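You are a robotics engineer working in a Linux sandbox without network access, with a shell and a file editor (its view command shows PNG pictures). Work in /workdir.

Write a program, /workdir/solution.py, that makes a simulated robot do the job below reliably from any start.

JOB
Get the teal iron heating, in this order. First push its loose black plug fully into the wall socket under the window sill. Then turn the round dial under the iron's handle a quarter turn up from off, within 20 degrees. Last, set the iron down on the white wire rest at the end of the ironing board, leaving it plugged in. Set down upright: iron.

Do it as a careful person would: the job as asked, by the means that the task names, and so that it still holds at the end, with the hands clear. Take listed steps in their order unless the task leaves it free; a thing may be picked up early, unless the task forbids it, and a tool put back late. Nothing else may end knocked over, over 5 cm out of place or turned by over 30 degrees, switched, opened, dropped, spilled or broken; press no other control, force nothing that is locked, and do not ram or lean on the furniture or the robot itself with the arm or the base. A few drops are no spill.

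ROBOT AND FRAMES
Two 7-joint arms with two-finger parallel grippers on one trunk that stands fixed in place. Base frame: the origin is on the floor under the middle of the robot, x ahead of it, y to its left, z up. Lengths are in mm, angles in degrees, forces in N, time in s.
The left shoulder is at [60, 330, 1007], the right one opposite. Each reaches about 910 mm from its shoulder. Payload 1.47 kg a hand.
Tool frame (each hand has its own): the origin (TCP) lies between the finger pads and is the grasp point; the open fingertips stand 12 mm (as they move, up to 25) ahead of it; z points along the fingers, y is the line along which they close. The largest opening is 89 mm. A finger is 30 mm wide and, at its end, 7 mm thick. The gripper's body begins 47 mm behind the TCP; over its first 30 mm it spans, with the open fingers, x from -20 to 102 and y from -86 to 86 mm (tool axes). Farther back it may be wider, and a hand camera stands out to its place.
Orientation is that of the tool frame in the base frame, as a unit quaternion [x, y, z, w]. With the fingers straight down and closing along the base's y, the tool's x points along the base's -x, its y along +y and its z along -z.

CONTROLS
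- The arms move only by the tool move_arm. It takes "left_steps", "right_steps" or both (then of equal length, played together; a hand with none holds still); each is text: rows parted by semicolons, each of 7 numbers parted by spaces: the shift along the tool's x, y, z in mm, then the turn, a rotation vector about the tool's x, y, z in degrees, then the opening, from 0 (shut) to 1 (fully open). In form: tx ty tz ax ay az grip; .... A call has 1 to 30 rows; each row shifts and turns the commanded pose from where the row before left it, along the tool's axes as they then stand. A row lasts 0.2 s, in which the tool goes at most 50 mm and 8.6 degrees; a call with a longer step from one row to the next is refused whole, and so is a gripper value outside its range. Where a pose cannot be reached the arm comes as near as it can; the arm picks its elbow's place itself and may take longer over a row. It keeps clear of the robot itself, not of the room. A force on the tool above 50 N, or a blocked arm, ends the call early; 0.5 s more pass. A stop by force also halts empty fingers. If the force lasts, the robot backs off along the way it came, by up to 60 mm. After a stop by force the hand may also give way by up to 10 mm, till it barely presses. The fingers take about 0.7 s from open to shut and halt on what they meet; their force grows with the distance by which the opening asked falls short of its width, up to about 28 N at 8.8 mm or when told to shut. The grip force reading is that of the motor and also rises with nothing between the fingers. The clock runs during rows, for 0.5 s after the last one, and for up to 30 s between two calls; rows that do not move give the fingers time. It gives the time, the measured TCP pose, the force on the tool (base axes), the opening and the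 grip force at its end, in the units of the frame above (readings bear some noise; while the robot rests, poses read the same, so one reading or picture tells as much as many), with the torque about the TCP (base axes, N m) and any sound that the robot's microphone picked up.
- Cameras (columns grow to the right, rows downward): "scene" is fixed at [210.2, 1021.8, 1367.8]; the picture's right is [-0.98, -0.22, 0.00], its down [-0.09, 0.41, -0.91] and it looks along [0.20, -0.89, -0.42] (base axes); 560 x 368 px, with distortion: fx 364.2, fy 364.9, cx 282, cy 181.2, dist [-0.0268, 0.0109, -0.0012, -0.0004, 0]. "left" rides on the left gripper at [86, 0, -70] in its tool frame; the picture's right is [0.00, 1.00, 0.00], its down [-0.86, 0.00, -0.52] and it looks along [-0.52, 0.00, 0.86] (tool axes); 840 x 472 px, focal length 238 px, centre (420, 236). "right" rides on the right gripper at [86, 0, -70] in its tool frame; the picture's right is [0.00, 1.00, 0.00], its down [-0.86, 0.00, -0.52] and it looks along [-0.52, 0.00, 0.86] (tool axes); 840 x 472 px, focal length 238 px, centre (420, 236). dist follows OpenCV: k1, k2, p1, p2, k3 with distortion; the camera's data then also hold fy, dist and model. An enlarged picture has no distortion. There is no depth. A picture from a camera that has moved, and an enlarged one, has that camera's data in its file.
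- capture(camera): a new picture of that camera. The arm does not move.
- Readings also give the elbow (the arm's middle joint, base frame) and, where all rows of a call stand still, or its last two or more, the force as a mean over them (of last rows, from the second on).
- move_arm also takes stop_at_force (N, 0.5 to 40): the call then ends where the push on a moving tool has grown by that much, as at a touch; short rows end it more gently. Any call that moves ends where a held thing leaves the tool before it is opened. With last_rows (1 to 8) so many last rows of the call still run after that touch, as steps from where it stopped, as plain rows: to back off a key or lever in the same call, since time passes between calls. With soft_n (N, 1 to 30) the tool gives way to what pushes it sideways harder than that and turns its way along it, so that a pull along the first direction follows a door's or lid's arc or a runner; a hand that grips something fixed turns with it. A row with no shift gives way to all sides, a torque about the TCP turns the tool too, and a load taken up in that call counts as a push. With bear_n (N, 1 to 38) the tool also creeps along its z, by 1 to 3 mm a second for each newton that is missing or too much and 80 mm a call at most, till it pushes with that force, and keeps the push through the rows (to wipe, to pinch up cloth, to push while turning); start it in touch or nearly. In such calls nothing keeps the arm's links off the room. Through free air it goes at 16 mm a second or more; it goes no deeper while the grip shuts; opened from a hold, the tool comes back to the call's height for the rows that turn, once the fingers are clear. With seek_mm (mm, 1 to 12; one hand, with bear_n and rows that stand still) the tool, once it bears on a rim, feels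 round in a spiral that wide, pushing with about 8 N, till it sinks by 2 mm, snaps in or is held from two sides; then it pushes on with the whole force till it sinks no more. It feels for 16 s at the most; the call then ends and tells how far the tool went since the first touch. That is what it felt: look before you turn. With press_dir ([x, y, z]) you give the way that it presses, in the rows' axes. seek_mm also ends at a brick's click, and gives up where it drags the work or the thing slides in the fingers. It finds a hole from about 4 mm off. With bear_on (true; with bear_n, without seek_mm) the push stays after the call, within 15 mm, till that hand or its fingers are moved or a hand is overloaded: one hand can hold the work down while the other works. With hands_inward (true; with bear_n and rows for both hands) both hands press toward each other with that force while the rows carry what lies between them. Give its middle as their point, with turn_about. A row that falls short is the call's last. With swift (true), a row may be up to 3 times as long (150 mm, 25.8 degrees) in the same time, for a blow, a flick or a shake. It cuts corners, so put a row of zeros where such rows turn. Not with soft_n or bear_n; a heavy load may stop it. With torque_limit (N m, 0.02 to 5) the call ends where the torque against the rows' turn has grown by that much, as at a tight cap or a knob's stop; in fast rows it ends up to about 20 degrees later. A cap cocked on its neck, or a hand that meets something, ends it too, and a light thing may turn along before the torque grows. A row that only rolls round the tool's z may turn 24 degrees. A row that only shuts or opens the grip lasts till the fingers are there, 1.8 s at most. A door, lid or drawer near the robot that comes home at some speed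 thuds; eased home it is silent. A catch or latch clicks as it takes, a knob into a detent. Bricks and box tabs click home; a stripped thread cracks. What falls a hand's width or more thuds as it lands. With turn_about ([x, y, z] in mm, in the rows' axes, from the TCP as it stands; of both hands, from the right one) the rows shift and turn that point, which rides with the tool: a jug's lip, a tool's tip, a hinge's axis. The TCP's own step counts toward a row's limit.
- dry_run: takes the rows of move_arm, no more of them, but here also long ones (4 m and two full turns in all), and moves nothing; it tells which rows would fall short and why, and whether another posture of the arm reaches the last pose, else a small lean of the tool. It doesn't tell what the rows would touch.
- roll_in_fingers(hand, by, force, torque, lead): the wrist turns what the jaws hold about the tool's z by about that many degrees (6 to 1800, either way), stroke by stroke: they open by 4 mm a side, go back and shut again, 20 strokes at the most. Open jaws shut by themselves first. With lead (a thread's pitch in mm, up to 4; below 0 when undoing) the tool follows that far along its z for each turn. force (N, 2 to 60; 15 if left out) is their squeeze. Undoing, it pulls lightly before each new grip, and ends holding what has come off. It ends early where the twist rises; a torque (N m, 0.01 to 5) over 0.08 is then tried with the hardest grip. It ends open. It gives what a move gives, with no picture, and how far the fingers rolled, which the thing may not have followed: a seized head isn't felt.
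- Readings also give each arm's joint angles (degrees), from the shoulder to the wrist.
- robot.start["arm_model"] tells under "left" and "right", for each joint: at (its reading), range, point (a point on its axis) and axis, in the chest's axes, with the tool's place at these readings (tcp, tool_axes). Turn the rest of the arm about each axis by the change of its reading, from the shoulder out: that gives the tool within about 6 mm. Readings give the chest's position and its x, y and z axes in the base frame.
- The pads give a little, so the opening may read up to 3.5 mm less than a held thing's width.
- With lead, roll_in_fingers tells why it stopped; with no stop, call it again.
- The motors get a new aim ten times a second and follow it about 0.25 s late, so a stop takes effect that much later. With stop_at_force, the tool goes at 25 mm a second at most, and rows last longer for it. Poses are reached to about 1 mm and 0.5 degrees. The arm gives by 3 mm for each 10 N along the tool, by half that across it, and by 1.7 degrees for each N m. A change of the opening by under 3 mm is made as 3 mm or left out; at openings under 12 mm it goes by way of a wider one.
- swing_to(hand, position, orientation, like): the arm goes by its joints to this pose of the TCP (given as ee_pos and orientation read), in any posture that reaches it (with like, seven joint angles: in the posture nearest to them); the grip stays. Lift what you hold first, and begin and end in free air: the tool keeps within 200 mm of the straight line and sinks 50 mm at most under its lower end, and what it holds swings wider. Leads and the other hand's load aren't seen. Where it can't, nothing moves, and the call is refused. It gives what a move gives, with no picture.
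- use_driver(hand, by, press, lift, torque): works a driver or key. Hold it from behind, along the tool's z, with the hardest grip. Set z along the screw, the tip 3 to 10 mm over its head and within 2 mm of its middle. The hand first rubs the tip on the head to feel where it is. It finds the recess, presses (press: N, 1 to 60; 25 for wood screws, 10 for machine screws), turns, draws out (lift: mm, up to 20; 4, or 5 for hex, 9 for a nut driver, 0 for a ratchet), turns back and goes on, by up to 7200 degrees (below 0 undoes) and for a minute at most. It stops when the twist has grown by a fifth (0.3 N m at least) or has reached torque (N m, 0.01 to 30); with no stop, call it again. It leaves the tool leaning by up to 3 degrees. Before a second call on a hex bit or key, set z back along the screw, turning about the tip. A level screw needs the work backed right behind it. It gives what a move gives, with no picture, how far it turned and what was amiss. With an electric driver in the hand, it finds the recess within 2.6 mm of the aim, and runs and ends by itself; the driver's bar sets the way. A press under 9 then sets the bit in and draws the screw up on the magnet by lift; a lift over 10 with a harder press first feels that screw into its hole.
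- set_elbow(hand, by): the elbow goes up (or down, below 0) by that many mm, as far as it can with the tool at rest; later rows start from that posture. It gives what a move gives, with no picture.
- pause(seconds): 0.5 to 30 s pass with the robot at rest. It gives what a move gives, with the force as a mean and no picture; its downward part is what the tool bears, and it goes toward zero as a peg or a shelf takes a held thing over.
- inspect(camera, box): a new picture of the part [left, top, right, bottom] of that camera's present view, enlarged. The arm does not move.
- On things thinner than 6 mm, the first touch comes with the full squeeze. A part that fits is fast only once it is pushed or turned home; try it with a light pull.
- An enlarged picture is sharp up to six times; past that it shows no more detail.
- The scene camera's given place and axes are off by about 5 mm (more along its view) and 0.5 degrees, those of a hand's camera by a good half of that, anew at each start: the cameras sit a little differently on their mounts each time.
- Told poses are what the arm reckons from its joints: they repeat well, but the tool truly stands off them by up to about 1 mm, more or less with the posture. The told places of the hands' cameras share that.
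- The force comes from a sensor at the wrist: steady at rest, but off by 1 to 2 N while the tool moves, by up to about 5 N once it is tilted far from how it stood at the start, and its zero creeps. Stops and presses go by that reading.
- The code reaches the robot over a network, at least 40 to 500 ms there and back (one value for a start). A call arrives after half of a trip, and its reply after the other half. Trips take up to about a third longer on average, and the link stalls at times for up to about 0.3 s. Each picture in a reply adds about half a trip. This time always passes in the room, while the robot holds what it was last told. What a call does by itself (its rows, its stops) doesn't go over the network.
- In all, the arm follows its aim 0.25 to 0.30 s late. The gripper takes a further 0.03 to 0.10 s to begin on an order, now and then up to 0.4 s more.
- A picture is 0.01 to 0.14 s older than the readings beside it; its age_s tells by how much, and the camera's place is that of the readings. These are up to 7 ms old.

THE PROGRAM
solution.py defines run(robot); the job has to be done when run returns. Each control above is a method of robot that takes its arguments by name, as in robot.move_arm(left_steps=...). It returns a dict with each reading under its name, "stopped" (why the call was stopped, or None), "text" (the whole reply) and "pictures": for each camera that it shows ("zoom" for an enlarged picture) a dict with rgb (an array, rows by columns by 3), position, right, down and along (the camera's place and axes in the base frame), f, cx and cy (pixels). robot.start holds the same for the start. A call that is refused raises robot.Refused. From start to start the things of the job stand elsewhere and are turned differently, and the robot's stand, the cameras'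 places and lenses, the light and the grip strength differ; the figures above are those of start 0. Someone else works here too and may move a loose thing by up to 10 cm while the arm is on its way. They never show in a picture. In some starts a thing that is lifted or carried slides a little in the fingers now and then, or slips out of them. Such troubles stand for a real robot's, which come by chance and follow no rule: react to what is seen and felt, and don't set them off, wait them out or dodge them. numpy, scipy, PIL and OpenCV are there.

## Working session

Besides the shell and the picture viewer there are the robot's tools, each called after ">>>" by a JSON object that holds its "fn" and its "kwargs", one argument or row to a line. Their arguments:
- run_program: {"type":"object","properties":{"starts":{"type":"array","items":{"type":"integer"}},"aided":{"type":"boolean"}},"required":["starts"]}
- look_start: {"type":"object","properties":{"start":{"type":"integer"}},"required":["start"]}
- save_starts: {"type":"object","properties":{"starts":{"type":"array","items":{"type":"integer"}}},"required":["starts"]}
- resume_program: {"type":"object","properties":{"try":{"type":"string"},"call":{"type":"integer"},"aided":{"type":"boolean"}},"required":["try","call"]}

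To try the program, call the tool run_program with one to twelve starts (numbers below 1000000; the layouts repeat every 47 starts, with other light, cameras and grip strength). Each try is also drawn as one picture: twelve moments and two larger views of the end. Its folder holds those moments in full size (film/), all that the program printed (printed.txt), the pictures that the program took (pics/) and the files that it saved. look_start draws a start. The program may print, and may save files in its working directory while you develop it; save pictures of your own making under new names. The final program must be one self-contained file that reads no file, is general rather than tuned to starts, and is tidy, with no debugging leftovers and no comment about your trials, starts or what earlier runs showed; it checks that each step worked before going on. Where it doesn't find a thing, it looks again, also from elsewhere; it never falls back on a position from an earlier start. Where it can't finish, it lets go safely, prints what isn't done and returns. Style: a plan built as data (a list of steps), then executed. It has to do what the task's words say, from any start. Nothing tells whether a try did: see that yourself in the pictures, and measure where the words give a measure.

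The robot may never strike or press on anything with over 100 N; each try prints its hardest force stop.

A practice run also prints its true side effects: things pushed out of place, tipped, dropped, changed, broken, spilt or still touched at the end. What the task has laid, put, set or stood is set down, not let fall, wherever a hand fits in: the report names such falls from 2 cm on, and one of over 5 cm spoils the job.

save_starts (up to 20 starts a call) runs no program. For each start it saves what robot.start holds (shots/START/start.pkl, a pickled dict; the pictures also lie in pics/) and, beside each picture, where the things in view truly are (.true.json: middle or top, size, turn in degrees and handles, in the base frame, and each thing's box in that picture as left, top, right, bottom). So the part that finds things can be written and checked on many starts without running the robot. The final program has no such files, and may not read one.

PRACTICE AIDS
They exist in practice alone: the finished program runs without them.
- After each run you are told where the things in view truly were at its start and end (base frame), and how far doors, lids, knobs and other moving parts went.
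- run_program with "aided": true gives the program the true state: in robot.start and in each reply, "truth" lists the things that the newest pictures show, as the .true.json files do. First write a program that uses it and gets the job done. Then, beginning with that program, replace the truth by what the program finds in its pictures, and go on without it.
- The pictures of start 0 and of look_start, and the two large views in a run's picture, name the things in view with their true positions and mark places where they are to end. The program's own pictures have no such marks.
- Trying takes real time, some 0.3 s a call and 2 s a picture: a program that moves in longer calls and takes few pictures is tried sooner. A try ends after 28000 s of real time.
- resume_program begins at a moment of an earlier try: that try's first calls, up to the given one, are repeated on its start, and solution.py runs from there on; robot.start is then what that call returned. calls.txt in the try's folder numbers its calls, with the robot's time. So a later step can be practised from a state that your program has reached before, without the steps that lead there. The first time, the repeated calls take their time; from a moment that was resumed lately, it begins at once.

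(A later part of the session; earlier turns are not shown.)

```bash
cd /workdir && cat dev/src/80_plan.py && sed -n 1,330p dev/src/70_job.py
```

```text
# ---------------------------------------------------------------- the plan

Step = namedtuple("Step", "name is_done action tries")

PLAN = [
    Step("find the board, the iron and the socket", Job.knows_room, Job.survey, 4),
    Step("make room before the socket", Job.iron_leaves_room, Job.shift_iron_aside, 3),
    Step("push the plug fully into the socket", Job.plug_is_home, Job.plug_in, 10),
    Step("turn the dial a quarter turn", Job.dial_is_set, Job.turn_dial, 5),
    Step("set the iron on the rest", Job.iron_is_resting, Job.rest_iron, 7),
    Step("leave the iron plugged in", Job.plug_is_home, Job.plug_in, 3),
    Step("take the hands clear", Job.hands_are_clear, Job.park_hands, 2),
]


def attempt(job, name, action):
    """Do something; after a trouble, tell of it and let go."""
    try:
        return action(job)
    except (Trouble, job.left.robot.Refused) as trouble:
        print(f"{name}: {trouble}")
        job.misses += isinstance(trouble, Unseen)
        if action is not Job.let_go:
            attempt(job, "let go", Job.let_go)
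        raise Trouble from trouble


def execute(job, step):
    job.misses = 0
    for tries_left in range(step.tries, -1, -1):
        try:
            if attempt(job, step.name, step.is_done):
                return True
            if tries_left:
                attempt(job, step.name, step.action)
        except Trouble:
            if job.is_stuck():
                break
    return False


def run(robot):
    job = Job(robot)
    for number, step in enumerate(PLAN):
        if not execute(job, step):
            execute(job, PLAN[-1])
            print("Not done:", "; ".join(step.name for step in PLAN[number:-1] or PLAN[-1:]))
            return
    print("Done: the iron is plugged in, turned up a quarter turn and on its rest.")
# ---------------------------------------------------------------- the job

INSERTION_PITCHES = (22, 16, 28)   # how far the tool leans down from the plug's pins as it plugs in
EITHER_SIDE = (1, -1)              # the plug goes in with its boot down or up
PLUG_GRASP_DEPTH = 20.5            # from the TCP to the plug's middle
PLUG_LYING_TILTS = (28, 70)        # as it rests on its pins and boot, and from where it tips back to that
END_SLANTS = (45, 32, 15)          # for a plug that lies on its side; the first turns it over best
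PLUG_HEIGHTS = (150, 260, 0)       # for a carried plug: where possible, its cord clears the board's edge
LINE_UP = 35.0                     # how far short of home the plug is lined up with the holes
CORD_PULL, FIRM_PUSH = 10.0, 44.0  # N
HANDLE_GRASP = np.array([10.0, 0, 129])
CARRY_HEIGHT = 18.0
HANDING_ON = (-20, -80, -140, 60)  # how far to the robot's left the iron may be set down between the hands
CORD_MARGINS = (110, 55, 0)        # between the reel and the swinging cord, the wider the better
TRAILS = (55, 30, 0)               # how far the carried iron's nose lags behind, the farther the better
IRON_WEIGHT = 12.0                 # N
QUARTER_TURN, STROKE = 90.0, 23.0


def plug_hold(pitch, side):
    """The tool's pose in the plug's frame, with the fingers closing along the row of pins."""
    axes = turn(-pitch * X) @ axes_along(-Z, side * Y)
    return Pose(0 * X, axes).ahead(-PLUG_GRASP_DEPTH)


def end_holds(slant):
    """Holds that close on the plug's ends, beside the boot, slanting by so much from its side to its back."""
    turns = [turn((180 + side * (90 - slant)) * Y) @ turn(roll * Z) for side in (1, -1) for roll in (0, 180)]
    return [(Pose(2 * Z, axes).ahead(-7 - fingertip(PLUG_LENGTH)), 0) for axes in turns]


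def rear_hold(hold):
    """The same hold, with the fingertips just behind the plug's middle."""
    return hold.shifted((2.5 - hold.of(fingertip(PLUG_WIDTH) * Z)[2]) * Z)


def camera_side(hold):
    """1 if the plug goes in with its boot down by this hold, -1 if with its boot up."""
    return 1 if hold.axes[1, 0] > 0 else -1


def hold_width(hold):
    return PLUG_WIDTH if abs(hold.axes[0, 1]) > 0.7 else PLUG_LENGTH


def seated_tool(socket, hold):
    """The tool's pose, camera uppermost, once the plug that it holds by `hold` is home."""
    poses = [socket @ SEATED @ Pose(0 * X, turn(roll * Z)) @ hold for roll in (0, 180)]
    return max(poses, key=lambda pose: pose.axes[2, 0])


def pointing_down(pose):
    """This pose, tipped until the fingers point down."""
    return Pose(pose.place, facing_down(heading(pose.axes[:, 2])))


def is_firm(hold):
    """Whether this hold has enough of the plug's body between the pads, with the fingertips behind its front."""
    tip = hold.of(fingertip(PLUG_WIDTH) * Z)
    return -hold.axes[2, 2] > 0.7 and -9 < tip[2] < 5 and abs(tip[1]) < 15


def cord_under_fingers(cord, pose, opening):
    """How many points of the cord the fingers would press down or trap on their way along the tool to `pose`."""
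    x, y, z = pose.local(cord).T
    return np.count_nonzero((abs(x) < 17) & (abs(abs(y) - opening / 2) < 9) & (z < fingertip(opening)))


def drawn_back(grasp, height):
    """The pose from which the tool comes down along its fingers to `grasp`, from about this height."""
    return grasp.ahead(grasp.place[2] - height)


def passes_reel(way, reel, cord_margin):
    """Whether the iron keeps clear of the reel on this way, and so does the cord that stands out from its nose."""
    poses = divided(way, 15, 6)
    cord = np.array([turn(-bend * Z) @ (-reach * X) for reach in (200, 260, 320) for bend in (0, 15, 30, 45)])
    cord_gaps = [norm((pose.of(cord) - reel)[:, :2]).min() for pose in way[:1] + poses]
    return (min(iron_distance(pose, reel + 20 * Z) for pose in poses) > 28
            and min(cord_gaps) > min(cord_margin, cord_gaps[0] - 10))


def parking_place(arm):
    return arm.shoulder * [1, 1.3, 1] + [240, 0, 240]


def is_parked(arm):
    return norm(arm.pose.place - parking_place(arm)) < 20


class Job:
    def __init__(self, robot):
        readings = dict(robot.start)
        self.left, self.right = self.arms = [Arm(robot, side, readings) for side in ("left", "right")]
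        self.room = Room()
        self.overviews = [arm.first_view for arm in self.arms]
        self.overviews_taken = 0
        self.looking_arm = None        # the arm that looked last
        self.misses = 0                # how often a thing was not seen in the present step
        self.lying = None              # how the plug lay before it was taken up
        self.cord_loop = None          # where the cord passes behind the reel, if it does
        self.failed_approach = None    # the last way of reaching round the plug, unless it gave a hold
        self.plug_hold = None          # the arm that holds the plug, and its tool's pose in the plug's frame
        self.iron_hold = None          # the same for the iron, and the force on the empty hand
        self.gap = None                # how far the plug stands out of the socket, if it is in it
        self.plug_pressed = False      # whether it has since snapped in, or been pressed on its back
        self.snaps_before = 0
        self.times_relaid = 0
        self.sides = None              # the ways round in which it may go in, once its cord has been seen
        self.side = 1                  # the way round in which it was last put in
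        self.dial = None               # its angle, while the iron stands where that was seen
        self.times_shed = 0

    # ---- moving and looking

    def travel(self, arm, goal, heights=TRAVEL_HEIGHTS, **options):
        if self.room.travel(arm, [(goal, [], 0)], heights, **options) is None:
            raise Trouble(f"the {arm.side} hand finds no way")

    def park(self, arm):
        if not is_parked(arm):
            arm.asked = FULL_OPENING
            choices = [(Pose(parking_place(arm), facing_down(way)), [], 0) for way in range(0, 360, 45)]
            for _ in range(3):
                if self.room.travel(arm, choices) is not None:
                    return
                self.room.draw_up(arm)
            raise Trouble(f"the {arm.side} hand finds no way up")

    def other(self, arm):
        return self.left if arm is self.right else self.right

    def use(self, arm):
        """Make room for this arm."""
        self.park(self.other(arm))

    def by_nearness(self, point):
        return sorted(self.arms, key=lambda arm: norm(point - arm.shoulder))

    def look(self, arm, target, radius, eyes, count, whole=False):
        """Pictures of what lies within `radius` of `target`, from the first `count` of `eyes` within reach.

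        After a miss it begins farther down the list. The other hand looks if this one reaches too few of them.
        """
        around = target + np.vstack([circle(share * radius, count=12) for share in (0.15, 0.4, 0.7)])
        for arm in (arm, self.other(arm)):
            self.use(arm)
            self.looking_arm, views = arm, []
            arm.asked = FULL_OPENING
            for eye in np.roll(eyes, -self.misses, 0):
                shares = [(pose, arm.would_see(pose, around)) for pose in camera_poses(eye, target)]
                choices = [(pose, [], 400 * (1 - share)) for pose, share in shares if share > 0.8]
                if self.room.travel(arm, choices) is not None:
                    views.append(arm.view() if whole else arm.view(target, radius))
                if len(views) == count:
                    return views
        raise Trouble("the hands find too few places to look from")

    def overview(self):
        """Wide pictures of the board from both hands, from other places each time."""
        views, self.overviews = self.overviews, None
        if views is None:
            self.overviews_taken += 1
            ahead, aside, up = ((330, 150, 1280), (420, 220, 1250), (270, 190, 1330))[self.overviews_taken % 3]
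            for arm in sorted(self.arms, key=is_parked):
                arm.asked = FULL_OPENING
                side = np.sign(arm.shoulder[1])
                self.travel(arm, Pose(np.array([ahead, side * aside, up]), facing_down(180 + 15 * side)))
            views = [arm.view() for arm in self.arms]
        return views

    # ---- finding the way about

    def knows_room(self):
        return self.room.socket is not None

    def survey(self):
        room = self.room
        if room.board is None:
            views = self.overview()
            iron = find_iron(views)
            board = iron and find_board(views, iron)
            if board is None:
                raise Unseen("the iron on its board was not seen")
            room.iron, room.board = find_iron(views, board.place[2]) or iron, board
            room.reel = find_reel(views, board)
            self.overviews = views
        for along in (80, 330, -250):
            target = room.board.of([500, along, 20])
            eyes = [room.board.of([130, along + aside, 250]) for aside in (150, -50, 50, -150)]
            views = self.look(self.by_nearness(eyes[0])[0], target, 100, eyes, 2, whole=True)
            for guess in socket_places(views, room.board):
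                room.socket = fit_socket([self.looking_arm.view(guess.place, 70)], guess, 8)
                if room.socket:
                    return
        raise Unseen("no socket was seen")

    def iron_leaves_room(self):
        """Whether the iron stands clear of where the wrist and the forearm have to go for the socket."""
        way = self.way_in(seated_tool(self.room.socket, plug_hold(min(INSERTION_PITCHES) - 2, 1)))
        centres, radii = hand_balls(PLUG_WIDTH)
        gaps = iron_distance(self.room.iron, np.array([pose.of(centres) for pose in way])) - radii
        return gaps.min() > 3 and any(self.insertion_holds(arm) for arm in self.arms)

    def shift_iron_aside(self):
        self.locate_iron()
        board, lifted = self.room.board, levelled(self.room.iron).shifted(CARRY_HEIGHT * Z)
        ways = [([lifted, lifted.shifted(board.axes @ [-0.3 * board.local(lifted.place)[0], -100, 0])], 0)]
        if not any(self.carry_iron(arm, ways) for arm in (self.right, self.left)):
            raise Trouble("the iron is out of reach")
        self.overviews = None

    # ---- the plug

    def plug_is_home(self):
        socket, self.gap = self.room.socket, None
        eyes = [socket.of([aside, 170, out]) for out, aside in ((210, -130), (230, 10), (260, -200), (300, -60))]
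        views = self.look(self.plugging_arm(), socket.place, 60, eyes, 2)
        if socket_is_taken(views, socket):
            found = plug_gap(views, socket)
        else:
            socket = fit_socket(views, socket, 5)
            found = socket and (socket, None)
        if found is None:
            raise Unseen("the socket does not show clearly")
        self.room.socket, self.gap = found
        return self.gap is not None and self.gap < (2.2 if self.plug_pressed else 0.3)

    def plug_in(self):
        """Get the plug home from wherever it is. One that stays partly out when pressed is drawn, to be turned over."""
        if self.gap is not None:
            return self.draw_plug() if self.plug_pressed else self.press_plug()
        plug, cord = self.locate_plug()
        self.sides = self.sides or ((-1,) if doubles_back(cord, plug) else EITHER_SIDE)
        arm = self.plugging_arm()
        if not self.pick_plug(arm, plug, cord, self.insertion_holds(arm)):
            crowded = iron_distance(self.room.iron, plug.place) < 70 and plug.place[1] > self.room.iron.place[1]
            return self.shift_iron_aside() if crowded else self.relay_plug(plug, cord)
        for _ in range(5):
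            if not self.can_insert(*self.plug_hold):
                self.regrasp_plug()
            elif self.insert_plug():
                return
        raise Trouble("the plug keeps shifting in the fingers")

    def can_push_to(self, arm, pose, bend=LEAST_BEND - 2):
        """Whether the arm reaches out to `pose` with its elbow bent, on top and clear of things."""
        angles, miss, joints = arm.linkage.reaching_out(pose)
        return miss < 1 and angles[3] > bend and self.room.forearm_clearance([joints])[0] > 0

    def pushing_room(self, arm, pose):
        """How far past `pose` the arm can push towards the wall."""
        depths = np.arange(21, -13, -1.5)
        return next((depth for depth in depths if self.can_push_to(arm, self.off_wall(pose, -depth))), -np.inf)

    def can_insert(self, arm, hold):
        """Whether the arm gets the pins well into the socket by this hold, under the sill and over the board."""
        seated = seated_tool(self.room.socket, hold)
        return (is_firm(hold) and seated.axes[2, 2] < -0.17 and self.pushing_room(arm, seated) > -9
                and self.room.clearance(self.way_in(seated), PLUG_WIDTH + 16).min() > -8)

    def way_in(self, seated):
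        return divided([self.before_socket(seated), self.off_wall(seated, LINE_UP), seated], 20, 10)

    def insertion_holds(self, arm):
        """The holds by which this arm can insert the plug, each with its cost."""
        holds = []
        for pitch in INSERTION_PITCHES:
            if self.can_insert(arm, plug_hold(pitch, 1)):
                room = self.pushing_room(arm, seated_tool(self.room.socket, plug_hold(pitch, 1)))
                cost = 3 * abs(pitch - INSERTION_PITCHES[0]) + 5 * max(14 - room, 0)
                holds += [(plug_hold(side * pitch, side), cost) for side in self.sides or EITHER_SIDE]
        return holds

    def plugging_arm(self):
        for arm in self.arms:
            if self.insertion_holds(arm):
                return arm
        raise Trouble("the socket is out of reach")

    def off_wall(self, pose, by):
        return pose.shifted(by * self.room.socket.axes[:, 2])

    def before_socket(self, pose):
        return self.off_wall(pose, 90).shifted(130 * Z)

    def tipping_pose(self, arm, pose):
        """Where the hand, turned as at `pose`, tips up and down: over the board, and well inside its shoulder."""
        place = self.room.board.of([90, self.room.board.local(pose.place)[1], 250])
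        inward = -np.sign(arm.shoulder[1]) * Y
        return Pose(place + max(200 - (place - arm.shoulder) @ inward, 0) * inward, pose.axes)

    def face_socket(self, arm, pose):
        """Bring the hand before the socket, turned as at `pose`."""
        tipped = self.tipping_pose(arm, pose)
        self.travel(arm, pointing_down(tipped), PLUG_HEIGHTS, stride=35)
        arm.swing_out(tipped)
        arm.go([self.before_socket(pose)], stride=30)

    def leave_socket(self, arm):
        clear, tipped = self.off_wall(arm.aim, LINE_UP), self.tipping_pose(arm, arm.aim)
        if arm.angles[3] < LEAST_BEND - 6:
            arm.swing_out(clear)
        arm.go([clear, self.before_socket(arm.aim), tipped], stride=25)
        arm.swing_out(pointing_down(tipped))

    def locate_plug(self):
        """The plug's pose, and points of the cord next to it."""
        room, overviews = self.room, self.overview()
        self.cord_loop = None if room.reel is None else cord_behind_reel(overviews, room.board, room.reel)
        for near in plug_places(overviews, room.board, room.loose_distance):
            arm = self.left if norm((near - self.left.shoulder)[:2]) < 690 else self.right
            bearings = heading(arm.shoulder - near) + np.array([70, 0, -70, 35, -35, 110, -110])
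            views = self.look(arm, near, 55, ring(near, bearings, 190, 235), 3)
            plug, merit = fit_plug(views, near, room.level)
            if merit > 0.45:
                return plug, cord_by_plug(views, plug)
        raise Unseen("the plug was not seen")

    def usable_holds(self, plug, holds):
        """Those of `holds` that leave the hand clear of things and above the plug, the easiest first."""
        usable = []
        for hold, cost in holds:
            grasp = plug @ hold
            tilt = 180 - tilt_of(grasp)
            if tilt < 65 and self.room.clearance([grasp, grasp.ahead(-55)], hold_width(hold) + 12).min() > 0:
                usable.append((hold, cost + 2 * tilt))
        return sorted(usable, key=lambda entry: entry[1])

    def pick_plug(self, arm, plug, cord, holds):
```

```bash
cd /workdir && sed -n 330,813p dev/src/70_job.py
```

```text
    def pick_plug(self, arm, plug, cord, holds):
        """Take up the plug by the easiest of `holds`. False if the arm can manage none of them."""
        holds = self.usable_holds(plug, holds)
        if not holds:
            return False
        self.use(arm)
        arm.asked = hold_width(holds[0][0]) + 12
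        chosen = self.room.travel(arm, [((plug @ hold).ahead(-55), [plug @ hold, (plug @ hold).shifted(80 * Z)], cost)
                                        for hold, cost in holds])
        if chosen is None:
            return False
        seen = fit_outline([arm.view(plug.place, 45)], trace_plug, plug, (4, 3, 2, 1.5, 1.2), (3, 3, 3, 3, 3, 3))
        if seen.marks.mean() < 0.35 or max(seen.pose.gap(plug)) > 7:
            raise Trouble("the plug has moved")
        self.lying = seen.pose
        hold = holds[chosen][0]
        self.reach_round_plug(arm, cord, hold)
        if hold_width(hold) == PLUG_WIDTH:
            self.follow_plug(arm, hold, [(hold, 0)])
        self.lift_plug(arm, hold)
        if self.cord_loop is not None:
            self.lift_cord_over_reel(arm)
        return True

    def reach_round_plug(self, arm, cord, hold):
        """Bring the fingers round the plug from above or, where the cord is in the way, from its free end."""
        grasp, sideways = self.lying @ hold, unit(np.cross(Z, self.lying.axes[:, 0]))
        beyond = grasp.shifted(np.copysign(50, sideways @ self.lying.axes[:, 1]) * sideways)
        from_above = cord_under_fingers(cord, grasp, arm.asked) + 100 * (self.failed_approach == "from above")
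        from_end = cord_under_fingers(cord, beyond, 0) + 100 * (self.failed_approach == "from its end") + 5
        if (from_end < from_above and hold_width(hold) == PLUG_WIDTH
                and self.room.clearance([beyond], arm.asked)[0] > 0 and arm.reaches([beyond.ahead(-40), beyond])):
            self.failed_approach, arm.asked = "from its end", 0
            arm.go([beyond.ahead(-40)], stride=12)
            arm.go([beyond], stop_at_force=8)
            arm.grip(PLUG_WIDTH + 10)
            arm.go([grasp], stop_at_force=8)
        else:
            self.failed_approach = "from above"
            arm.go([grasp.ahead(-35), grasp], stop_at_force=8)

    def follow_plug(self, arm, hold, holds):
        """With the open fingers round the plug as by `hold`, go to the best of `holds`, and after the plug if it tips.

        Gives the hold that they have come to.
        """
        for _ in range(4):
            expected = arm.pose @ hold.inverse()
            view = arm.view(expected.of([0, -4, 0]), 48)
            self.lying = fit_held_plug(view, expected, (arm.opening - PLUG_WIDTH) / 2 - 1) or expected
            near = [other for other, _ in self.usable_holds(self.lying, holds) if other.gap(hold)[1] < 60]
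            hold = next((other for other in near if arm.reaches([self.lying @ other])), hold)
            off = arm.pose.inverse() @ self.lying @ hold
            if not near or (abs(off.place) < [8, 8, 5]).all() and abs(turn_vector(off.axes)[1]) < 7:
                break
            arm.go([self.lying @ hold], swing=5, stop_at_force=8)
        return hold

    def grip_plug(self, arm, hold):
        arm.grip(0)
        if abs(arm.opening - hold_width(hold)) > 2.5:
            raise Trouble("the fingers did not close on the plug")
        self.plug_hold, arm.guard, self.failed_approach = (arm, hold), {"stop_at_force": CORD_PULL}, None

    def release_plug(self, play):
        """Open the fingers to `play` more than the plug's width."""
        arm, hold = self.plug_hold
        arm.grip(hold_width(hold) + play)
        self.plug_hold, arm.guard = None, {}

    def lift_plug(self, arm, hold):
        """Take the plug up, and away from the board's edge if it lies there."""
        self.grip_plug(arm, hold)
        place = self.room.board.local(self.lying.place)
        inward = -np.copysign(np.clip(60 - board_margin(place), 0, 60), place[0]) * self.room.board.axes[:, 0]
        arm.go([arm.aim.shifted(38 * Z), arm.aim.shifted(80 * Z + inward)], stride=25)
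        if hold_width(hold) == PLUG_WIDTH:
            self.see_held_plug()

    def lift_cord_over_reel(self, arm):
        """Peel the cord off the board where it runs round the reel, and bring it down on the iron's side."""
        room = self.room
        for foot in (self.cord_loop, room.reel - 200 * room.board.axes[:, 1]):
            choices = [(Pose(np.r_[foot[:2], room.level + height], facing_down(heading(arm.aim.axes[:, 0]) + roll)),
                        [], 2 * (420 - height)) for height in (420, 360) for roll in (0, -45, 45)]
            room.travel(arm, choices, heights=[0], stride=25)

    def see_held_plug(self, radius=48, beside=None):
        """Measure how the plug sits in the fingers. Gives the picture, which also shows `beside`."""
        arm, hold = self.plug_hold
        if arm.opening < PLUG_WIDTH - 10:
            raise Trouble("the plug slipped out")
        expected = arm.pose @ hold.inverse()
        middle = expected.of([0, -4, 0])
        view = arm.view(middle if beside is None else (2 * middle + beside) / 3, radius)
        plug = fit_held_plug(view, expected, max(arm.opening - PLUG_WIDTH - 0.7, 0))
        if plug is None:
            raise Trouble("the plug does not show clearly in the fingers")
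        self.plug_hold = arm, plug.inverse() @ arm.pose
        hide_plug(view, plug)
        return view

    def lying_poses(self, as_before):
        """Groups of poses in which to lay the plug, each with the holds by which it is to be taken next.

        First as it lay before, then pins down on free spots near by, and last on its side, to be turned over anew.
        """
        room, to_insert = self.room, self.insertion_holds(self.plugging_arm())
        if as_before and board_margin(room.board.local(self.lying.place)) > 25:
            yield [self.lying], to_insert
        spots = board_spots(room.board, 30, 80, 20)
        spots = spots[room.loose_distance(spots) > 90]
        spots = sorted(spots, key=lambda spot: norm(spot - self.lying.place))[4 * max(self.times_relaid - 1, 0):]
        rests = [(turn(tilt * X), to_insert) for tilt in PLUG_LYING_TILTS]
        rests += [(turn(roll * Y), end_holds(END_SLANTS[0])) for roll in (90, -90)]
        for (axes, next_holds), spot in itertools.product(rests, spots[:28:9]):
            poses = [Pose(spot, turn(yaw * Z) @ axes) for yaw in range(0, 360, 20)]
            yield [pose.shifted((room.level - plug_bottom(pose)) * Z) for pose in poses], next_holds

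    def lower_plug(self, as_before=True):
        """Bring the held plug down on the board so that it can be taken up to be plugged in.

        It is turned as little as possible from how it lay before, since its cord would twist it back.
        """
        room, (arm, hold), plugging_arm = self.room, self.plug_hold, self.plugging_arm()
        if room.socket.local(arm.pose.place)[2] < 170:
            self.leave_socket(arm)
        for poses, next_holds in self.lying_poses(as_before):
            choices = []
            for laid in filter(lambda laid: self.usable_holds(laid, [(hold, 0)]), poses):
                costs = [cost + more for next_hold, more in self.usable_holds(laid, next_holds)[:1]
                         for cost, _ in room.ways(plugging_arm, (laid @ next_hold).ahead(-55), [laid @ next_hold])]
                if costs:
                    tool, twist = laid @ hold, laid.gap(self.lying)[1]
                    choices.append((tool.shifted(50 * Z), [tool, tool.ahead(-50)], min(costs) + 3 * twist))
            if room.travel(arm, choices, PLUG_HEIGHTS, stride=30) is not None:
                break
        else:
            below = (arm.aim @ hold.inverse()).place * [1, 1, 0] + (room.level + 30) * Z
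            if board_margin(room.board.local(below)) < 0 or room.loose_distance(below) < 50:
                raise Trouble("no place to lay the plug")
        arm.stay(2)
        arm.move([arm.aim.shifted((room.level - plug_bottom(arm.aim @ hold.inverse()) - 4) * Z)], stop_at_force=6)

    def lay_plug(self, as_before=True):
        arm = self.plug_hold[0]
        self.lower_plug(as_before)
        self.release_plug(12)
        arm.go([arm.aim.ahead(-50)], stride=20)

    def relay_plug(self, plug, cord):
        """Take up a plug that lies awkwardly in any way, and lay it better; if again, elsewhere and for either hold."""
        self.times_relaid += 1
        if self.times_relaid % 2 == 0:
            self.sides = EITHER_SIDE
        across = [(plug_hold(pitch, side), 0) for side in (1, -1) for pitch in range(-135, 136, 15)]
        kinds = [end_holds(-END_SLANTS[0])] if tilt_of(plug) > 135 else [across, *map(end_holds, END_SLANTS)]
        if not any(self.pick_plug(arm, plug, cord, holds) for holds in kinds for arm in self.arms):
            raise Trouble("the plug lies out of reach")
        self.lay_plug(as_before=False)

    def regrasp_plug(self):
        """Set the plug down, loosen the fingers round it and take it anew, as it is to be plugged in."""
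        arm, hold = self.plug_hold
        self.lower_plug()
        self.release_plug(8)
        self.lift_plug(arm, self.follow_plug(arm, hold, self.insertion_holds(arm)))

    def insert_plug(self):
        """Push the held plug in and let go of it. False if it has shifted in the fingers."""
        arm, hold = self.plug_hold
        self.side = camera_side(hold)
        self.face_socket(arm, seated_tool(self.room.socket, hold))
        for higher in (0, 4, -4, 0):
            seated = self.line_up_plug(arm)
            if seated is None:
                self.leave_socket(arm)
                return False
            unloaded, self.snaps_before, self.plug_pressed = arm.force, arm.snaps_heard, False
            if self.start_pins(arm, seated.shifted(higher * Z)):
                if self.pushing_room(arm, seated) < 8:
                    self.grip_farther_back(arm)
                self.push_home(arm, unloaded)
                self.release_plug(16)
                self.leave_socket(arm)
                return True
        self.sides = (-self.side,)
        raise Trouble("the pins did not find the holes")

    def line_up_plug(self, arm):
        """Bring the held plug before the holes by sight. Gives the tool's pose with the plug home, or None."""
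        room = self.room
        seated = seated_tool(room.socket, self.plug_hold[1])
        for _ in range(4):
            arm.go([self.off_wall(seated, LINE_UP)], stride=25)
            view = self.see_held_plug(65, room.socket.place)
            room.socket = fit_socket([view], room.socket, 1.5) or room.socket
            if not self.can_insert(*self.plug_hold):
                return None
            aimed, seated = seated, seated_tool(room.socket, self.plug_hold[1])
            if max(aimed.gap(seated)) < 1.2:
                break
        return seated

    def start_pins(self, arm, seated):
        """Feel the pins into the holes, as far as they go easily. False if they stay outside."""
        out = self.room.socket.axes[:, 2]
        arm.go([self.off_wall(seated, PIN_LENGTH + 5)], stride=10)
        arm.move([self.off_wall(seated, 9)], stop_at_force=6)
        if (arm.pose.place - seated.place) @ out > PIN_LENGTH - 6:
            arm.stay(3, bear_n=12, seek_mm=6, press_dir=(-out @ arm.pose.axes).tolist())
        depth = (arm.pose.place - seated.place) @ out
        if 4 < depth < PIN_LENGTH - 6:
            arm.move([self.off_wall(arm.aim, 3 - depth)], stop_at_force=16)
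        return depth < PIN_LENGTH - 6

    def grip_farther_back(self, arm):
        """While the socket holds the plug, take it by its rear, so that the arm has more reach to push with."""
        hold = rear_hold(self.plug_hold[1])
        back = hold.place[2] - self.plug_hold[1].place[2]
        arm.lean(arm.pose)
        self.release_plug(8)
        arm.go([self.off_wall(arm.aim, back)])
        self.grip_plug(arm, hold)

    def push_home(self, arm, unloaded):
        """Push the plug on until it snaps in, easing the hand sideways so that the push stays straight."""
        out = self.room.socket.axes[:, 2]
        for _ in range(18):
            force = arm.force - unloaded
            push = force @ out
            goal = arm.aimed.shifted(0.2 * (force - push * out) - np.clip(0.2 * (FIRM_PUSH + 3 - push), 0, 2) * out)
            if (arm.snaps_heard > self.snaps_before or push > FIRM_PUSH
                    or not self.can_push_to(arm, goal, LEAST_BEND - 7) or arm.lean(goal)):
                break
        self.plug_pressed |= arm.snaps_heard > self.snaps_before
        arm.lean(arm.pose)

    def reach_to_plug(self, hold, opening):
        """Bring the hand to `hold` on the plug in the socket, or to a touch. Gives the arm and its idle force."""
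        arm, goal = self.plugging_arm(), self.off_wall(seated_tool(self.room.socket, hold), self.gap)
        self.use(arm)
        arm.asked = opening
        self.face_socket(arm, goal)
        arm.go([self.off_wall(goal, 20)], stride=25)
        unloaded = arm.force
        arm.move([goal], stop_at_force=8)
        return arm, unloaded

    def press_plug(self):
        """Push on the middle of the back of a plug that is partly in, with the upper edges of both fingertips."""
        axes = plug_hold(INSERTION_PITCHES[1], 1).axes
        arm, unloaded = self.reach_to_plug(Pose(PLUG_FRONT * Z - axes @ [14, 0, fingertip(12)], axes), 12)
        self.snaps_before, self.plug_pressed = arm.snaps_heard, True
        self.push_home(arm, unloaded)
        self.leave_socket(arm)

    def draw_plug(self):
        """Pull the plug out and lay it down, to be put in the other way round, in which its cord hangs differently."""
        hold = plug_hold(self.side * INSERTION_PITCHES[0], self.side)
        arm, _ = self.reach_to_plug(hold, PLUG_WIDTH + 12)
        self.grip_plug(arm, hold)
        self.sides = (-self.side,)
        arm.go([self.off_wall(arm.aim, LINE_UP)], stop_at_force=35)
        self.see_held_plug()
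        self.lay_plug()

    # ---- the iron

    def locate_iron(self):
        """Find the iron anew. Gives the pictures of it, which also show its dial."""
        room = self.room
        for _ in range(3):
            middle = room.iron.of([5, 0, 75])
            bearings = heading(room.iron.axes[:, 0]) + np.array([90, -90, 60, -60, 120, -120])
            views = self.look(self.by_nearness(middle)[0], middle, 170, ring(middle, bearings, 215, 190), 2)
            iron = find_iron(views)
            if iron is not None and max(iron.gap(room.iron)) < 25:
                room.iron = iron
                return views
            room.iron = iron or find_iron(self.overview()) or room.iron
        raise Unseen("the iron was not seen standing on its sole")

    def reach_over_iron(self, arm, choices):
        """Bring the open fingers over the handle by the easiest of `choices`, each (grasp, poses to follow, cost).

        Gives that choice's number and the iron as it stands there, or None if none is within reach.
        """
        room = self.room
        self.use(arm)
        height = room.iron.place[2] + 172 + fingertip(arm.asked)
        chosen = room.travel(arm, [(drawn_back(grasp, height), [grasp, *then], cost) for grasp, then, cost in choices])
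        if chosen is None:
            return None
        seen = fit_iron_from_above(arm.view(), room.iron)
        if seen is None:
            raise Trouble("the iron has moved")
        return chosen, seen

    def dial_is_set(self):
        views = self.locate_iron()
        self.dial = dial_angle(views, self.room.iron)
        if self.dial is None:
            raise Unseen("the dial's pointer was not seen")
        return abs(self.dial - QUARTER_TURN) < 10

    def turn_dial(self):
        """Straddle the handle, pinch the dial's rim and turn it in strokes that stay clear of the handle."""
        room, width = self.room, 2 * DIAL_RADIUS
        holds = [Pose(DIAL + (fingertip(width) + 2) * Z, facing_down(way)) for way in (0, 180)]
        choices = [(room.iron @ hold, [room.iron @ hold @ Pose(0 * X, turn(roll * Z)) for roll in (-15, 15)], cost)
                   for hold, cost in zip(holds, (0, 60))]
        for arm in self.by_nearness(room.iron.place):
            arm.asked = width + 11
            reached = self.reach_over_iron(arm, choices)
            if reached:
                break
        else:
            raise Trouble("the dial is out of reach")
        grasp = reached[1] @ holds[reached[0]]
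        above = drawn_back(grasp, arm.pose.place[2])
        arm.move([above, grasp.shifted(-9 * Z)], stop_at_force=4)
        touch = arm.pose.place[2] - grasp.place[2]
        if touch > 4:
            raise Trouble("the fingers met something above the dial")
        grasp = grasp.shifted((max(touch, -7) + 3) * Z)
        remaining = QUARTER_TURN - self.dial
        strokes = int(np.ceil(abs(remaining) / STROKE - 0.1))
        before, after = (grasp @ Pose(0 * X, turn(way * remaining / strokes / 2 * Z)) for way in (-1, 1))
        for _ in range(strokes):
            arm.go([before], swing=6)
            arm.grip(width - 3.5)
            if arm.opening < width - 3:
                raise Trouble("the fingers missed the dial")
            arm.go([after], swing=4)
            arm.grip(width + 9)
        arm.go([grasp, above], stride=30)

    def iron_is_on_rest(self):
        iron = self.room.board.inverse() @ self.room.iron
        return (abs(iron.place - REST) < [30, 16, 8]).all() and abs(iron.axes[1, 0]) < 0.2 and tilt_of(iron) < 4

    def iron_is_resting(self):
        if self.dial is None or self.iron_is_on_rest():
            self.locate_iron()
        if self.iron_is_on_rest() and tilt_of(self.room.iron) > LEAST_LEAN:
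            print("The iron leans a little on its rest; its cord may lie under it.")
            return self.times_shed >= 2
        return self.iron_is_on_rest()

    def carry_ways(self, goal, cord_margin, turned=1.0, trail=0):
        """Ways for the iron to `goal` (in the board's frame) that pass the reel, each with its cost.

        The nose is first swung towards the wall, by way of the side on which the cord runs to the socket.
        Until the last stretch it lags by `trail` more, so that the cord follows behind the iron.
        """
        room = self.room
        start = levelled(room.board.inverse() @ room.iron)
        swing = -turned * ((heading(-start.axes[:, 0]) + 110) % 360 - 110) - trail
        ways = []
        for back, lane, lift in itertools.product((0, 70, 140), (60, 95, 0, -60, -95), (CARRY_HEIGHT, 50)):
            lifted = Pose(np.r_[start.place[:2], lift], start.axes)
            way = [lifted] + [Pose(lifted.place - back * Y, turn(share * swing * Z) @ start.axes)
                              for share in np.linspace(0, 1, int(abs(swing) / 25) + 2)]
            (_, begin, _), axes = way[-1]
            way += [Pose(np.r_[lane, y, lift], axes) for y in (begin + 150, goal[1] - 130) if begin < y < goal[1] - 100]
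            way = [room.board @ pose for pose in way + [Pose(np.r_[goal[:2], lift], turn(trail * Z) @ axes)]]
            if room.reel is None or passes_reel(way, room.reel, cord_margin):
                cost = 5 * (lift - CARRY_HEIGHT) + abs(lane - 60) / 10 + back / 5 + 200 * (1 - turned) - 3 * trail
                ways.append((way, cost))
        return sorted(ways, key=lambda entry: entry[1])[:2]

    def locate_rest(self):
        """Find the rest and the reel anew."""
        room = self.room
        rest = room.board.of(REST)
        eyes = ring(rest, heading(-room.board.axes[:, 1]) + np.array([0, -40, 40]), 130, 280)
        board = fit_rest(self.look(self.left, rest, 160, eyes, 1, whole=True), room.board)
        if board is None:
            raise Unseen("the rest was not seen")
        reel = find_reel(self.overview(), board)
        room.board, room.reel = board, room.reel if reel is None else reel

    def rest_iron(self):
        """Carry the iron to the rest or, where the left hand cannot do that in one go, part of the way."""
        room = self.room
        if self.iron_is_on_rest():
            return self.shed_cord()
        if room.board.local(room.iron.place)[1] < BOARD_END - 120:
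            self.locate_rest()
        stops = [y for y in HANDING_ON if y > room.iron.place[1] + 30] + [room.iron.place[1]]
        for cord_margin in CORD_MARGINS:
            ways = [way for trail in TRAILS for way in self.carry_ways(REST, cord_margin, trail=trail)]
            if self.carry_iron(self.left, ways):
                return
            for arm, y in itertools.product((self.right, self.left), stops):
                goal = room.board.local([room.board.place[0] + 40, y, room.level])
                ways = [way for turned in (1, 0.7, 0.4) for way in self.carry_ways(goal, cord_margin, turned)]
                if self.carry_iron(arm, ways):
                    return
        raise Trouble("the iron is out of reach")

    def shed_cord(self):
        """Take the iron's nose out past the rest's side, so that a loop of cord under it drops off, and back low."""
        self.times_shed += 1
        stages = (0, 37), (115, 37), (115, 14), (0, 14)
        way = [self.room.board @ Pose(REST + [out, 0, up], turn(180 * Z)) for out, up in stages]
        if not self.carry_iron(self.left, [(way, 0)]):
            raise Trouble("the iron is out of reach")

    def carry_iron(self, arm, ways):
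        """Carry the iron along the easiest of `ways` and set it down. False if the arm can manage none."""
        room = self.room
        choices = [(Pose(HANDLE_GRASP, facing_down(camera)), way, cost) for camera in (0, 180) for way, cost in ways]
        arm.asked = 2 * HANDLE_RADIUS + 36
        reached = self.reach_over_iron(arm, [(room.iron @ hold, [pose @ hold for pose in way], cost)
                                             for hold, way, cost in choices])
        if reached is None:
            return False
        hold, way, _ = choices[reached[0]]
        grasp = reached[1] @ hold
        arm.go([drawn_back(grasp, arm.pose.place[2]), grasp], stop_at_force=6)
        unloaded = arm.force
        arm.grip(0)
        if abs(arm.opening - 2 * HANDLE_RADIUS) > 4:
            raise Trouble("the fingers did not close on the handle")
        self.iron_hold, self.dial = (arm, hold, unloaded), None
        arm.go([grasp.shifted((way[0].place[2] - room.iron.place[2]) * Z)], stride=8)
        for pose in way[1:]:
            self.carry_on(pose)
        self.set_iron_down()
        return True

    def carry_on(self, pose):
        """Take the held iron to `pose`. After a jolt it goes on only if the iron still hangs freely."""
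        arm, hold, unloaded = self.iron_hold
        for _ in range(5):
            if norm(arm.force - unloaded + IRON_WEIGHT * Z) > IRON_WEIGHT / 2:
                break
            if not arm.move([pose @ hold], stride=20, swing=5, stop_at_force=IRON_WEIGHT / 2):
                return
        raise Trouble("the iron does not hang freely in the fingers")

    def set_iron_down(self):
        """Lower the held iron until it bears no more on the fingers, and let it go."""
        arm, hold, unloaded = self.iron_hold
        arm.move([arm.aim.shifted(-75 * Z)], stop_at_force=7)
        arm.stay(10, bear_n=float(np.clip(unloaded[2] - arm.force[2] + 3, 3, 20)))
        self.room.iron = arm.pose @ hold.inverse()
        arm.grip(2 * HANDLE_RADIUS + 30)
        self.iron_hold = None
        arm.go([arm.aim.shifted(90 * Z)], stride=25)

    # ---- ending

    def is_stuck(self):
        return sum(arm.times_blocked for arm in self.arms) > 2

    def hands_are_clear(self):
        return all(is_parked(arm) for arm in self.arms)

    def park_hands(self):
        for arm in self.arms:
            self.park(arm)

    def let_go(self):
        """Put down what is held and take the hands away from the things."""
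        if self.iron_hold and self.iron_hold[0].opening > HANDLE_RADIUS:
            self.set_iron_down()
        for as_before in (True, False):
            if self.plug_hold and self.plug_hold[0].opening > PLUG_WIDTH - 10:
                with suppress(Trouble):
                    self.lay_plug(as_before)
        if self.iron_hold:
            self.room.iron = self.iron_hold[0].pose @ self.iron_hold[1].inverse()
        self.iron_hold = self.plug_hold = self.dial = None
        for arm in self.arms:
            arm.guard = {}
            if self.room.clearance([arm.pose], arm.opening)[0] < 30:
                arm.grip(min(max(arm.opening + 10, 50), FULL_OPENING))
                retreats = ([arm.aim.ahead(-back)] for back in (100, 70, 45, 20))
                arm.move(next(filter(arm.reaches, retreats), []), stride=20)
```

```bash
cd /workdir && sed -n 1,130p dev/src/40_find.py
```

```text
# ---------------------------------------------------------------- finding the things

def mirrored(points):
    return np.vstack([points, np.array(points) * [1, -1, 1]])


def largest_patch(mask):
    """The area and centre of a mask's largest patch, with gaps as wide as the iron's handle bridged."""
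    bridge = max(int(0.6 * np.sqrt(np.count_nonzero(mask))), 9) | 1
    bridged = cv2.dilate(mask.astype(np.uint8), np.ones((bridge, bridge)))
    count, _, stats, centres = cv2.connectedComponentsWithStats(bridged)
    if count < 2:
        return 0, None
    best = 1 + stats[1:, cv2.CC_STAT_AREA].argmax()
    return stats[best, cv2.CC_STAT_AREA], centres[best]


def hue(view, first, second):
    """How much stronger one colour channel is than another, against the picture's usual cast."""
    ratio = np.log((view.smooth[..., first] + 8) / (view.smooth[..., second] + 8))
    return ratio - np.median(ratio[view.grey > np.percentile(view.grey, 60)])


# The iron's frame: origin under its middle, x from the nose to the heel, z up.
DIAL = np.array([15.0, 0, 74])
DIAL_RADIUS, DIAL_HEIGHT, HANDLE_RADIUS = 20.8, 10.3, 15.0
HANDLE = np.array([[-68.5, 0, 69], [-58, 0, 109], [-42, 0, 123], [79.5, 0, 132], [114.5, 0, 115], [122, 0, 76]])
BUTTONS = grid([-44, -40, -36], [-8.6, 8.6], [140.5])
SOLE = mirrored([[-131, 1, 1], [-110, 14, 1], [-70, 28, 1], [-20, 42, 1], [40, 50, 1], [100, 54, 1], [140, 55, 1]])
IRON_BACK = mirrored([[-119, 2, 48], [-60, 12.5, 70], [15, 22, 74], [137, 40, 70]])
IRON_PARTS = [Part(np.vstack([SOLE, SOLE + 23 * Z, IRON_BACK]), 1, spacing=6),
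              Part(DIAL + np.vstack([circle(DIAL_RADIUS - 2, z) for z in (1.6, 6.2)]), 2, layer=1),
              *(Part(HANDLE[k:k + 2], radius, spacing=5, layer=2) for k, radius in enumerate((18, 18, 15.2, 16, 16)))]
trace_iron = tracer(IRON_PARTS)
LEAST_LEAN = 1.1   # that the pictures tell from standing flat


def teal(view):
    green = hue(view, 1, 0)
    return (green > 0.22) & (hue(view, 1, 2) > -0.35 * green) & (view.open > 0)


def find_iron(views, level=None):
    """The pose of the iron, more or less on its sole, or None. One view will do where it stands flat at `level`."""
    masks = [teal(view) for view in views]
    patches = [(view, largest_patch(mask)) for view, mask in zip(views, masks)]
    patches = [(view, centre) for view, (area, centre) in patches if area > 800]
    if len(patches) < (2 if level is None else 1):
        return None
    if level is None:
        middle = meeting_point([v.eye for v, _ in patches], [v.rays(c) for v, c in patches]) - 35 * Z
    else:
        middle = np.mean([v.on_plane(c, (level + 35) * Z) for v, c in patches], 0) - 35 * Z

    def overlap(pose):
        """How well the body covers the teal pixels, and the handle leaves them free."""
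        total = 0
        for view, mask in zip(views, masks):
            drawn = np.zeros(mask.shape, np.uint8)
            cv2.fillConvexPoly(drawn, cv2.convexHull(view.project(pose.of(IRON_PARTS[0].corners)).astype(np.int32)), 1)
            width = int(np.clip(2 * HANDLE_RADIUS * view.pixels_per_mm(pose.of(HANDLE[2])), 1, 200))
            cv2.polylines(drawn, [view.project(pose.of(HANDLE)).astype(np.int32)], False, 0, width)
            drawn = (drawn > 0) & (view.open > 0)
            total += np.count_nonzero(drawn & mask) / max(np.count_nonzero(drawn | mask), 1)
        return total / len(views)

    def merit(fit):
        return overlap(fit.pose) + fit.marks.mean()

    def fit_from(start, rise, lean):
        return fit_outline(views, trace_iron, start, (10, 7, 5, 3, 2.5, 2), (20, 20, rise, lean, lean, 20), play=0.5)

    guesses = [Pose(middle, turn(yaw * Z)) @ Pose(-30 * X, np.eye(3)) for yaw in range(0, 360, 12)]
    nudges = [Pose(way * X, np.eye(3)) for way in (-12, 12)] + [Pose(way * Y, np.eye(3)) for way in (-6, 6)]
    nudges += [Pose(0 * X, turn(way * Z)) for way in (-4, 4)]
    nudges += [Pose(way * Z, np.eye(3)) for way in (-8, 8) if level is None]
    fits = []
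    for guess in sorted(guesses, key=overlap)[-4:]:
        for _ in range(12):
            better = max([guess] + [guess @ nudge for nudge in nudges], key=overlap)
            if better is guess:
                break
            guess = better
        fits.append(fit_from(guess, 1 if level else 20, 0.01))
    best = max(fits, key=merit)
    if level is None:
        starts = [best.pose.turned(turn(roll * best.pose.axes[:, 0]), best.pose.of(70 * Z)) for roll in (0, -12, 12)]
        leaning = max((fit_from(start, 20, 8) for start in starts), key=merit)
        if tilt_of(leaning.pose) > 4 and merit(leaning) > merit(best) + 0.03:
            best = leaning
        eased = fit_outline(views, trace_iron, best.pose, (3, 2.5, 2, 2), (5, 5, 5, 3, 3, 3), play=0.5)
        if tilt_of(eased.pose) > LEAST_LEAN:
            best = eased
    return best.pose if overlap(best.pose) > 0.5 and best.marks.mean() > 0.25 else None


def fit_iron_from_above(view, expected):
    """The iron's pose from just over its handle, or None if its outline and its teal buttons are not as expected."""
    fit = fit_outline([view], trace_iron, expected, (5, 3, 2, 1.5), (1, 4, 0.5, 0.01, 0.01, 2))
    buttons = view.sample(teal(view).astype(np.float32), fit.pose.of(BUTTONS)).mean()
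    return fit.pose if fit.marks.mean() > 0.2 and buttons > 0.4 and max(fit.pose.gap(expected)) < 6 else None


def iron_distance(iron, points):
    points = iron.local(points)
    boxes = ((-133, 16, 52), (-110, 32, 70), (-60, 57, 70), (-88, 20, 152))   # front, half width and height
    return np.min([box_distance(points, [front, -half, 0], [142, half, top]) for front, half, top in boxes], 0)


def dial_angle(views, iron):
    """How far the dial's white pointer stands clockwise from off, which is towards the nose; or None."""
    angles = np.arange(0, 360, 2)
    ways = circle(1, count=len(angles)) * [-1, 1, 1]
    spokes = DIAL + DIAL_HEIGHT * Z + np.arange(9, 18)[:, None, None] * ways
    lines = spokes + np.array([-1, 0, 1])[:, None, None, None] * Z
    found = []
    for view in views:
        white = np.log(view.smooth[..., 0] + 25)
        middle, left, right = (view.sample(white, iron.of(lines + aside * np.cross(Z, ways))) for aside in (0, -3, 3))
        marks = np.sort(middle - np.maximum(left, right), 1)[:, :6].mean(1) * [[0.9], [1], [0.9]]
        hidden = ~view.shows(iron.of(spokes))
        for part in IRON_PARTS[2:]:
            hidden |= part.covers(iron.local(view.eye), spokes.reshape(-1, 3)).reshape(hidden.shape)
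        marks = np.where(hidden.mean(0) > 0.3, 0, marks.max(0))
        found.append((marks.max(), angles[marks.argmax()]))
    mark, best = max(found)
    near = [best + wrap(angle - best) for other, angle in found if other > mark / 2 and abs(wrap(angle - best)) < 20]
    return wrap(np.mean(near) - 135) + 135 if mark > 0.15 else None
```

```bash
cd /workdir && sed -i 's/^LEAST_LEAN = 1.1 /LEAST_LEAN = 1.3 /' dev/src/40_find.py && grep -n "^LEAST_LEAN" dev/src/40_find.py && dev/build.sh dev/dbg.py && rm -rf dev/src_062 && cp -r dev/src dev/src_062 && wc -l solution.py
```

```text
35:LEAST_LEAN = 1.3   # that the pictures tell from standing flat
2057 solution.py
```

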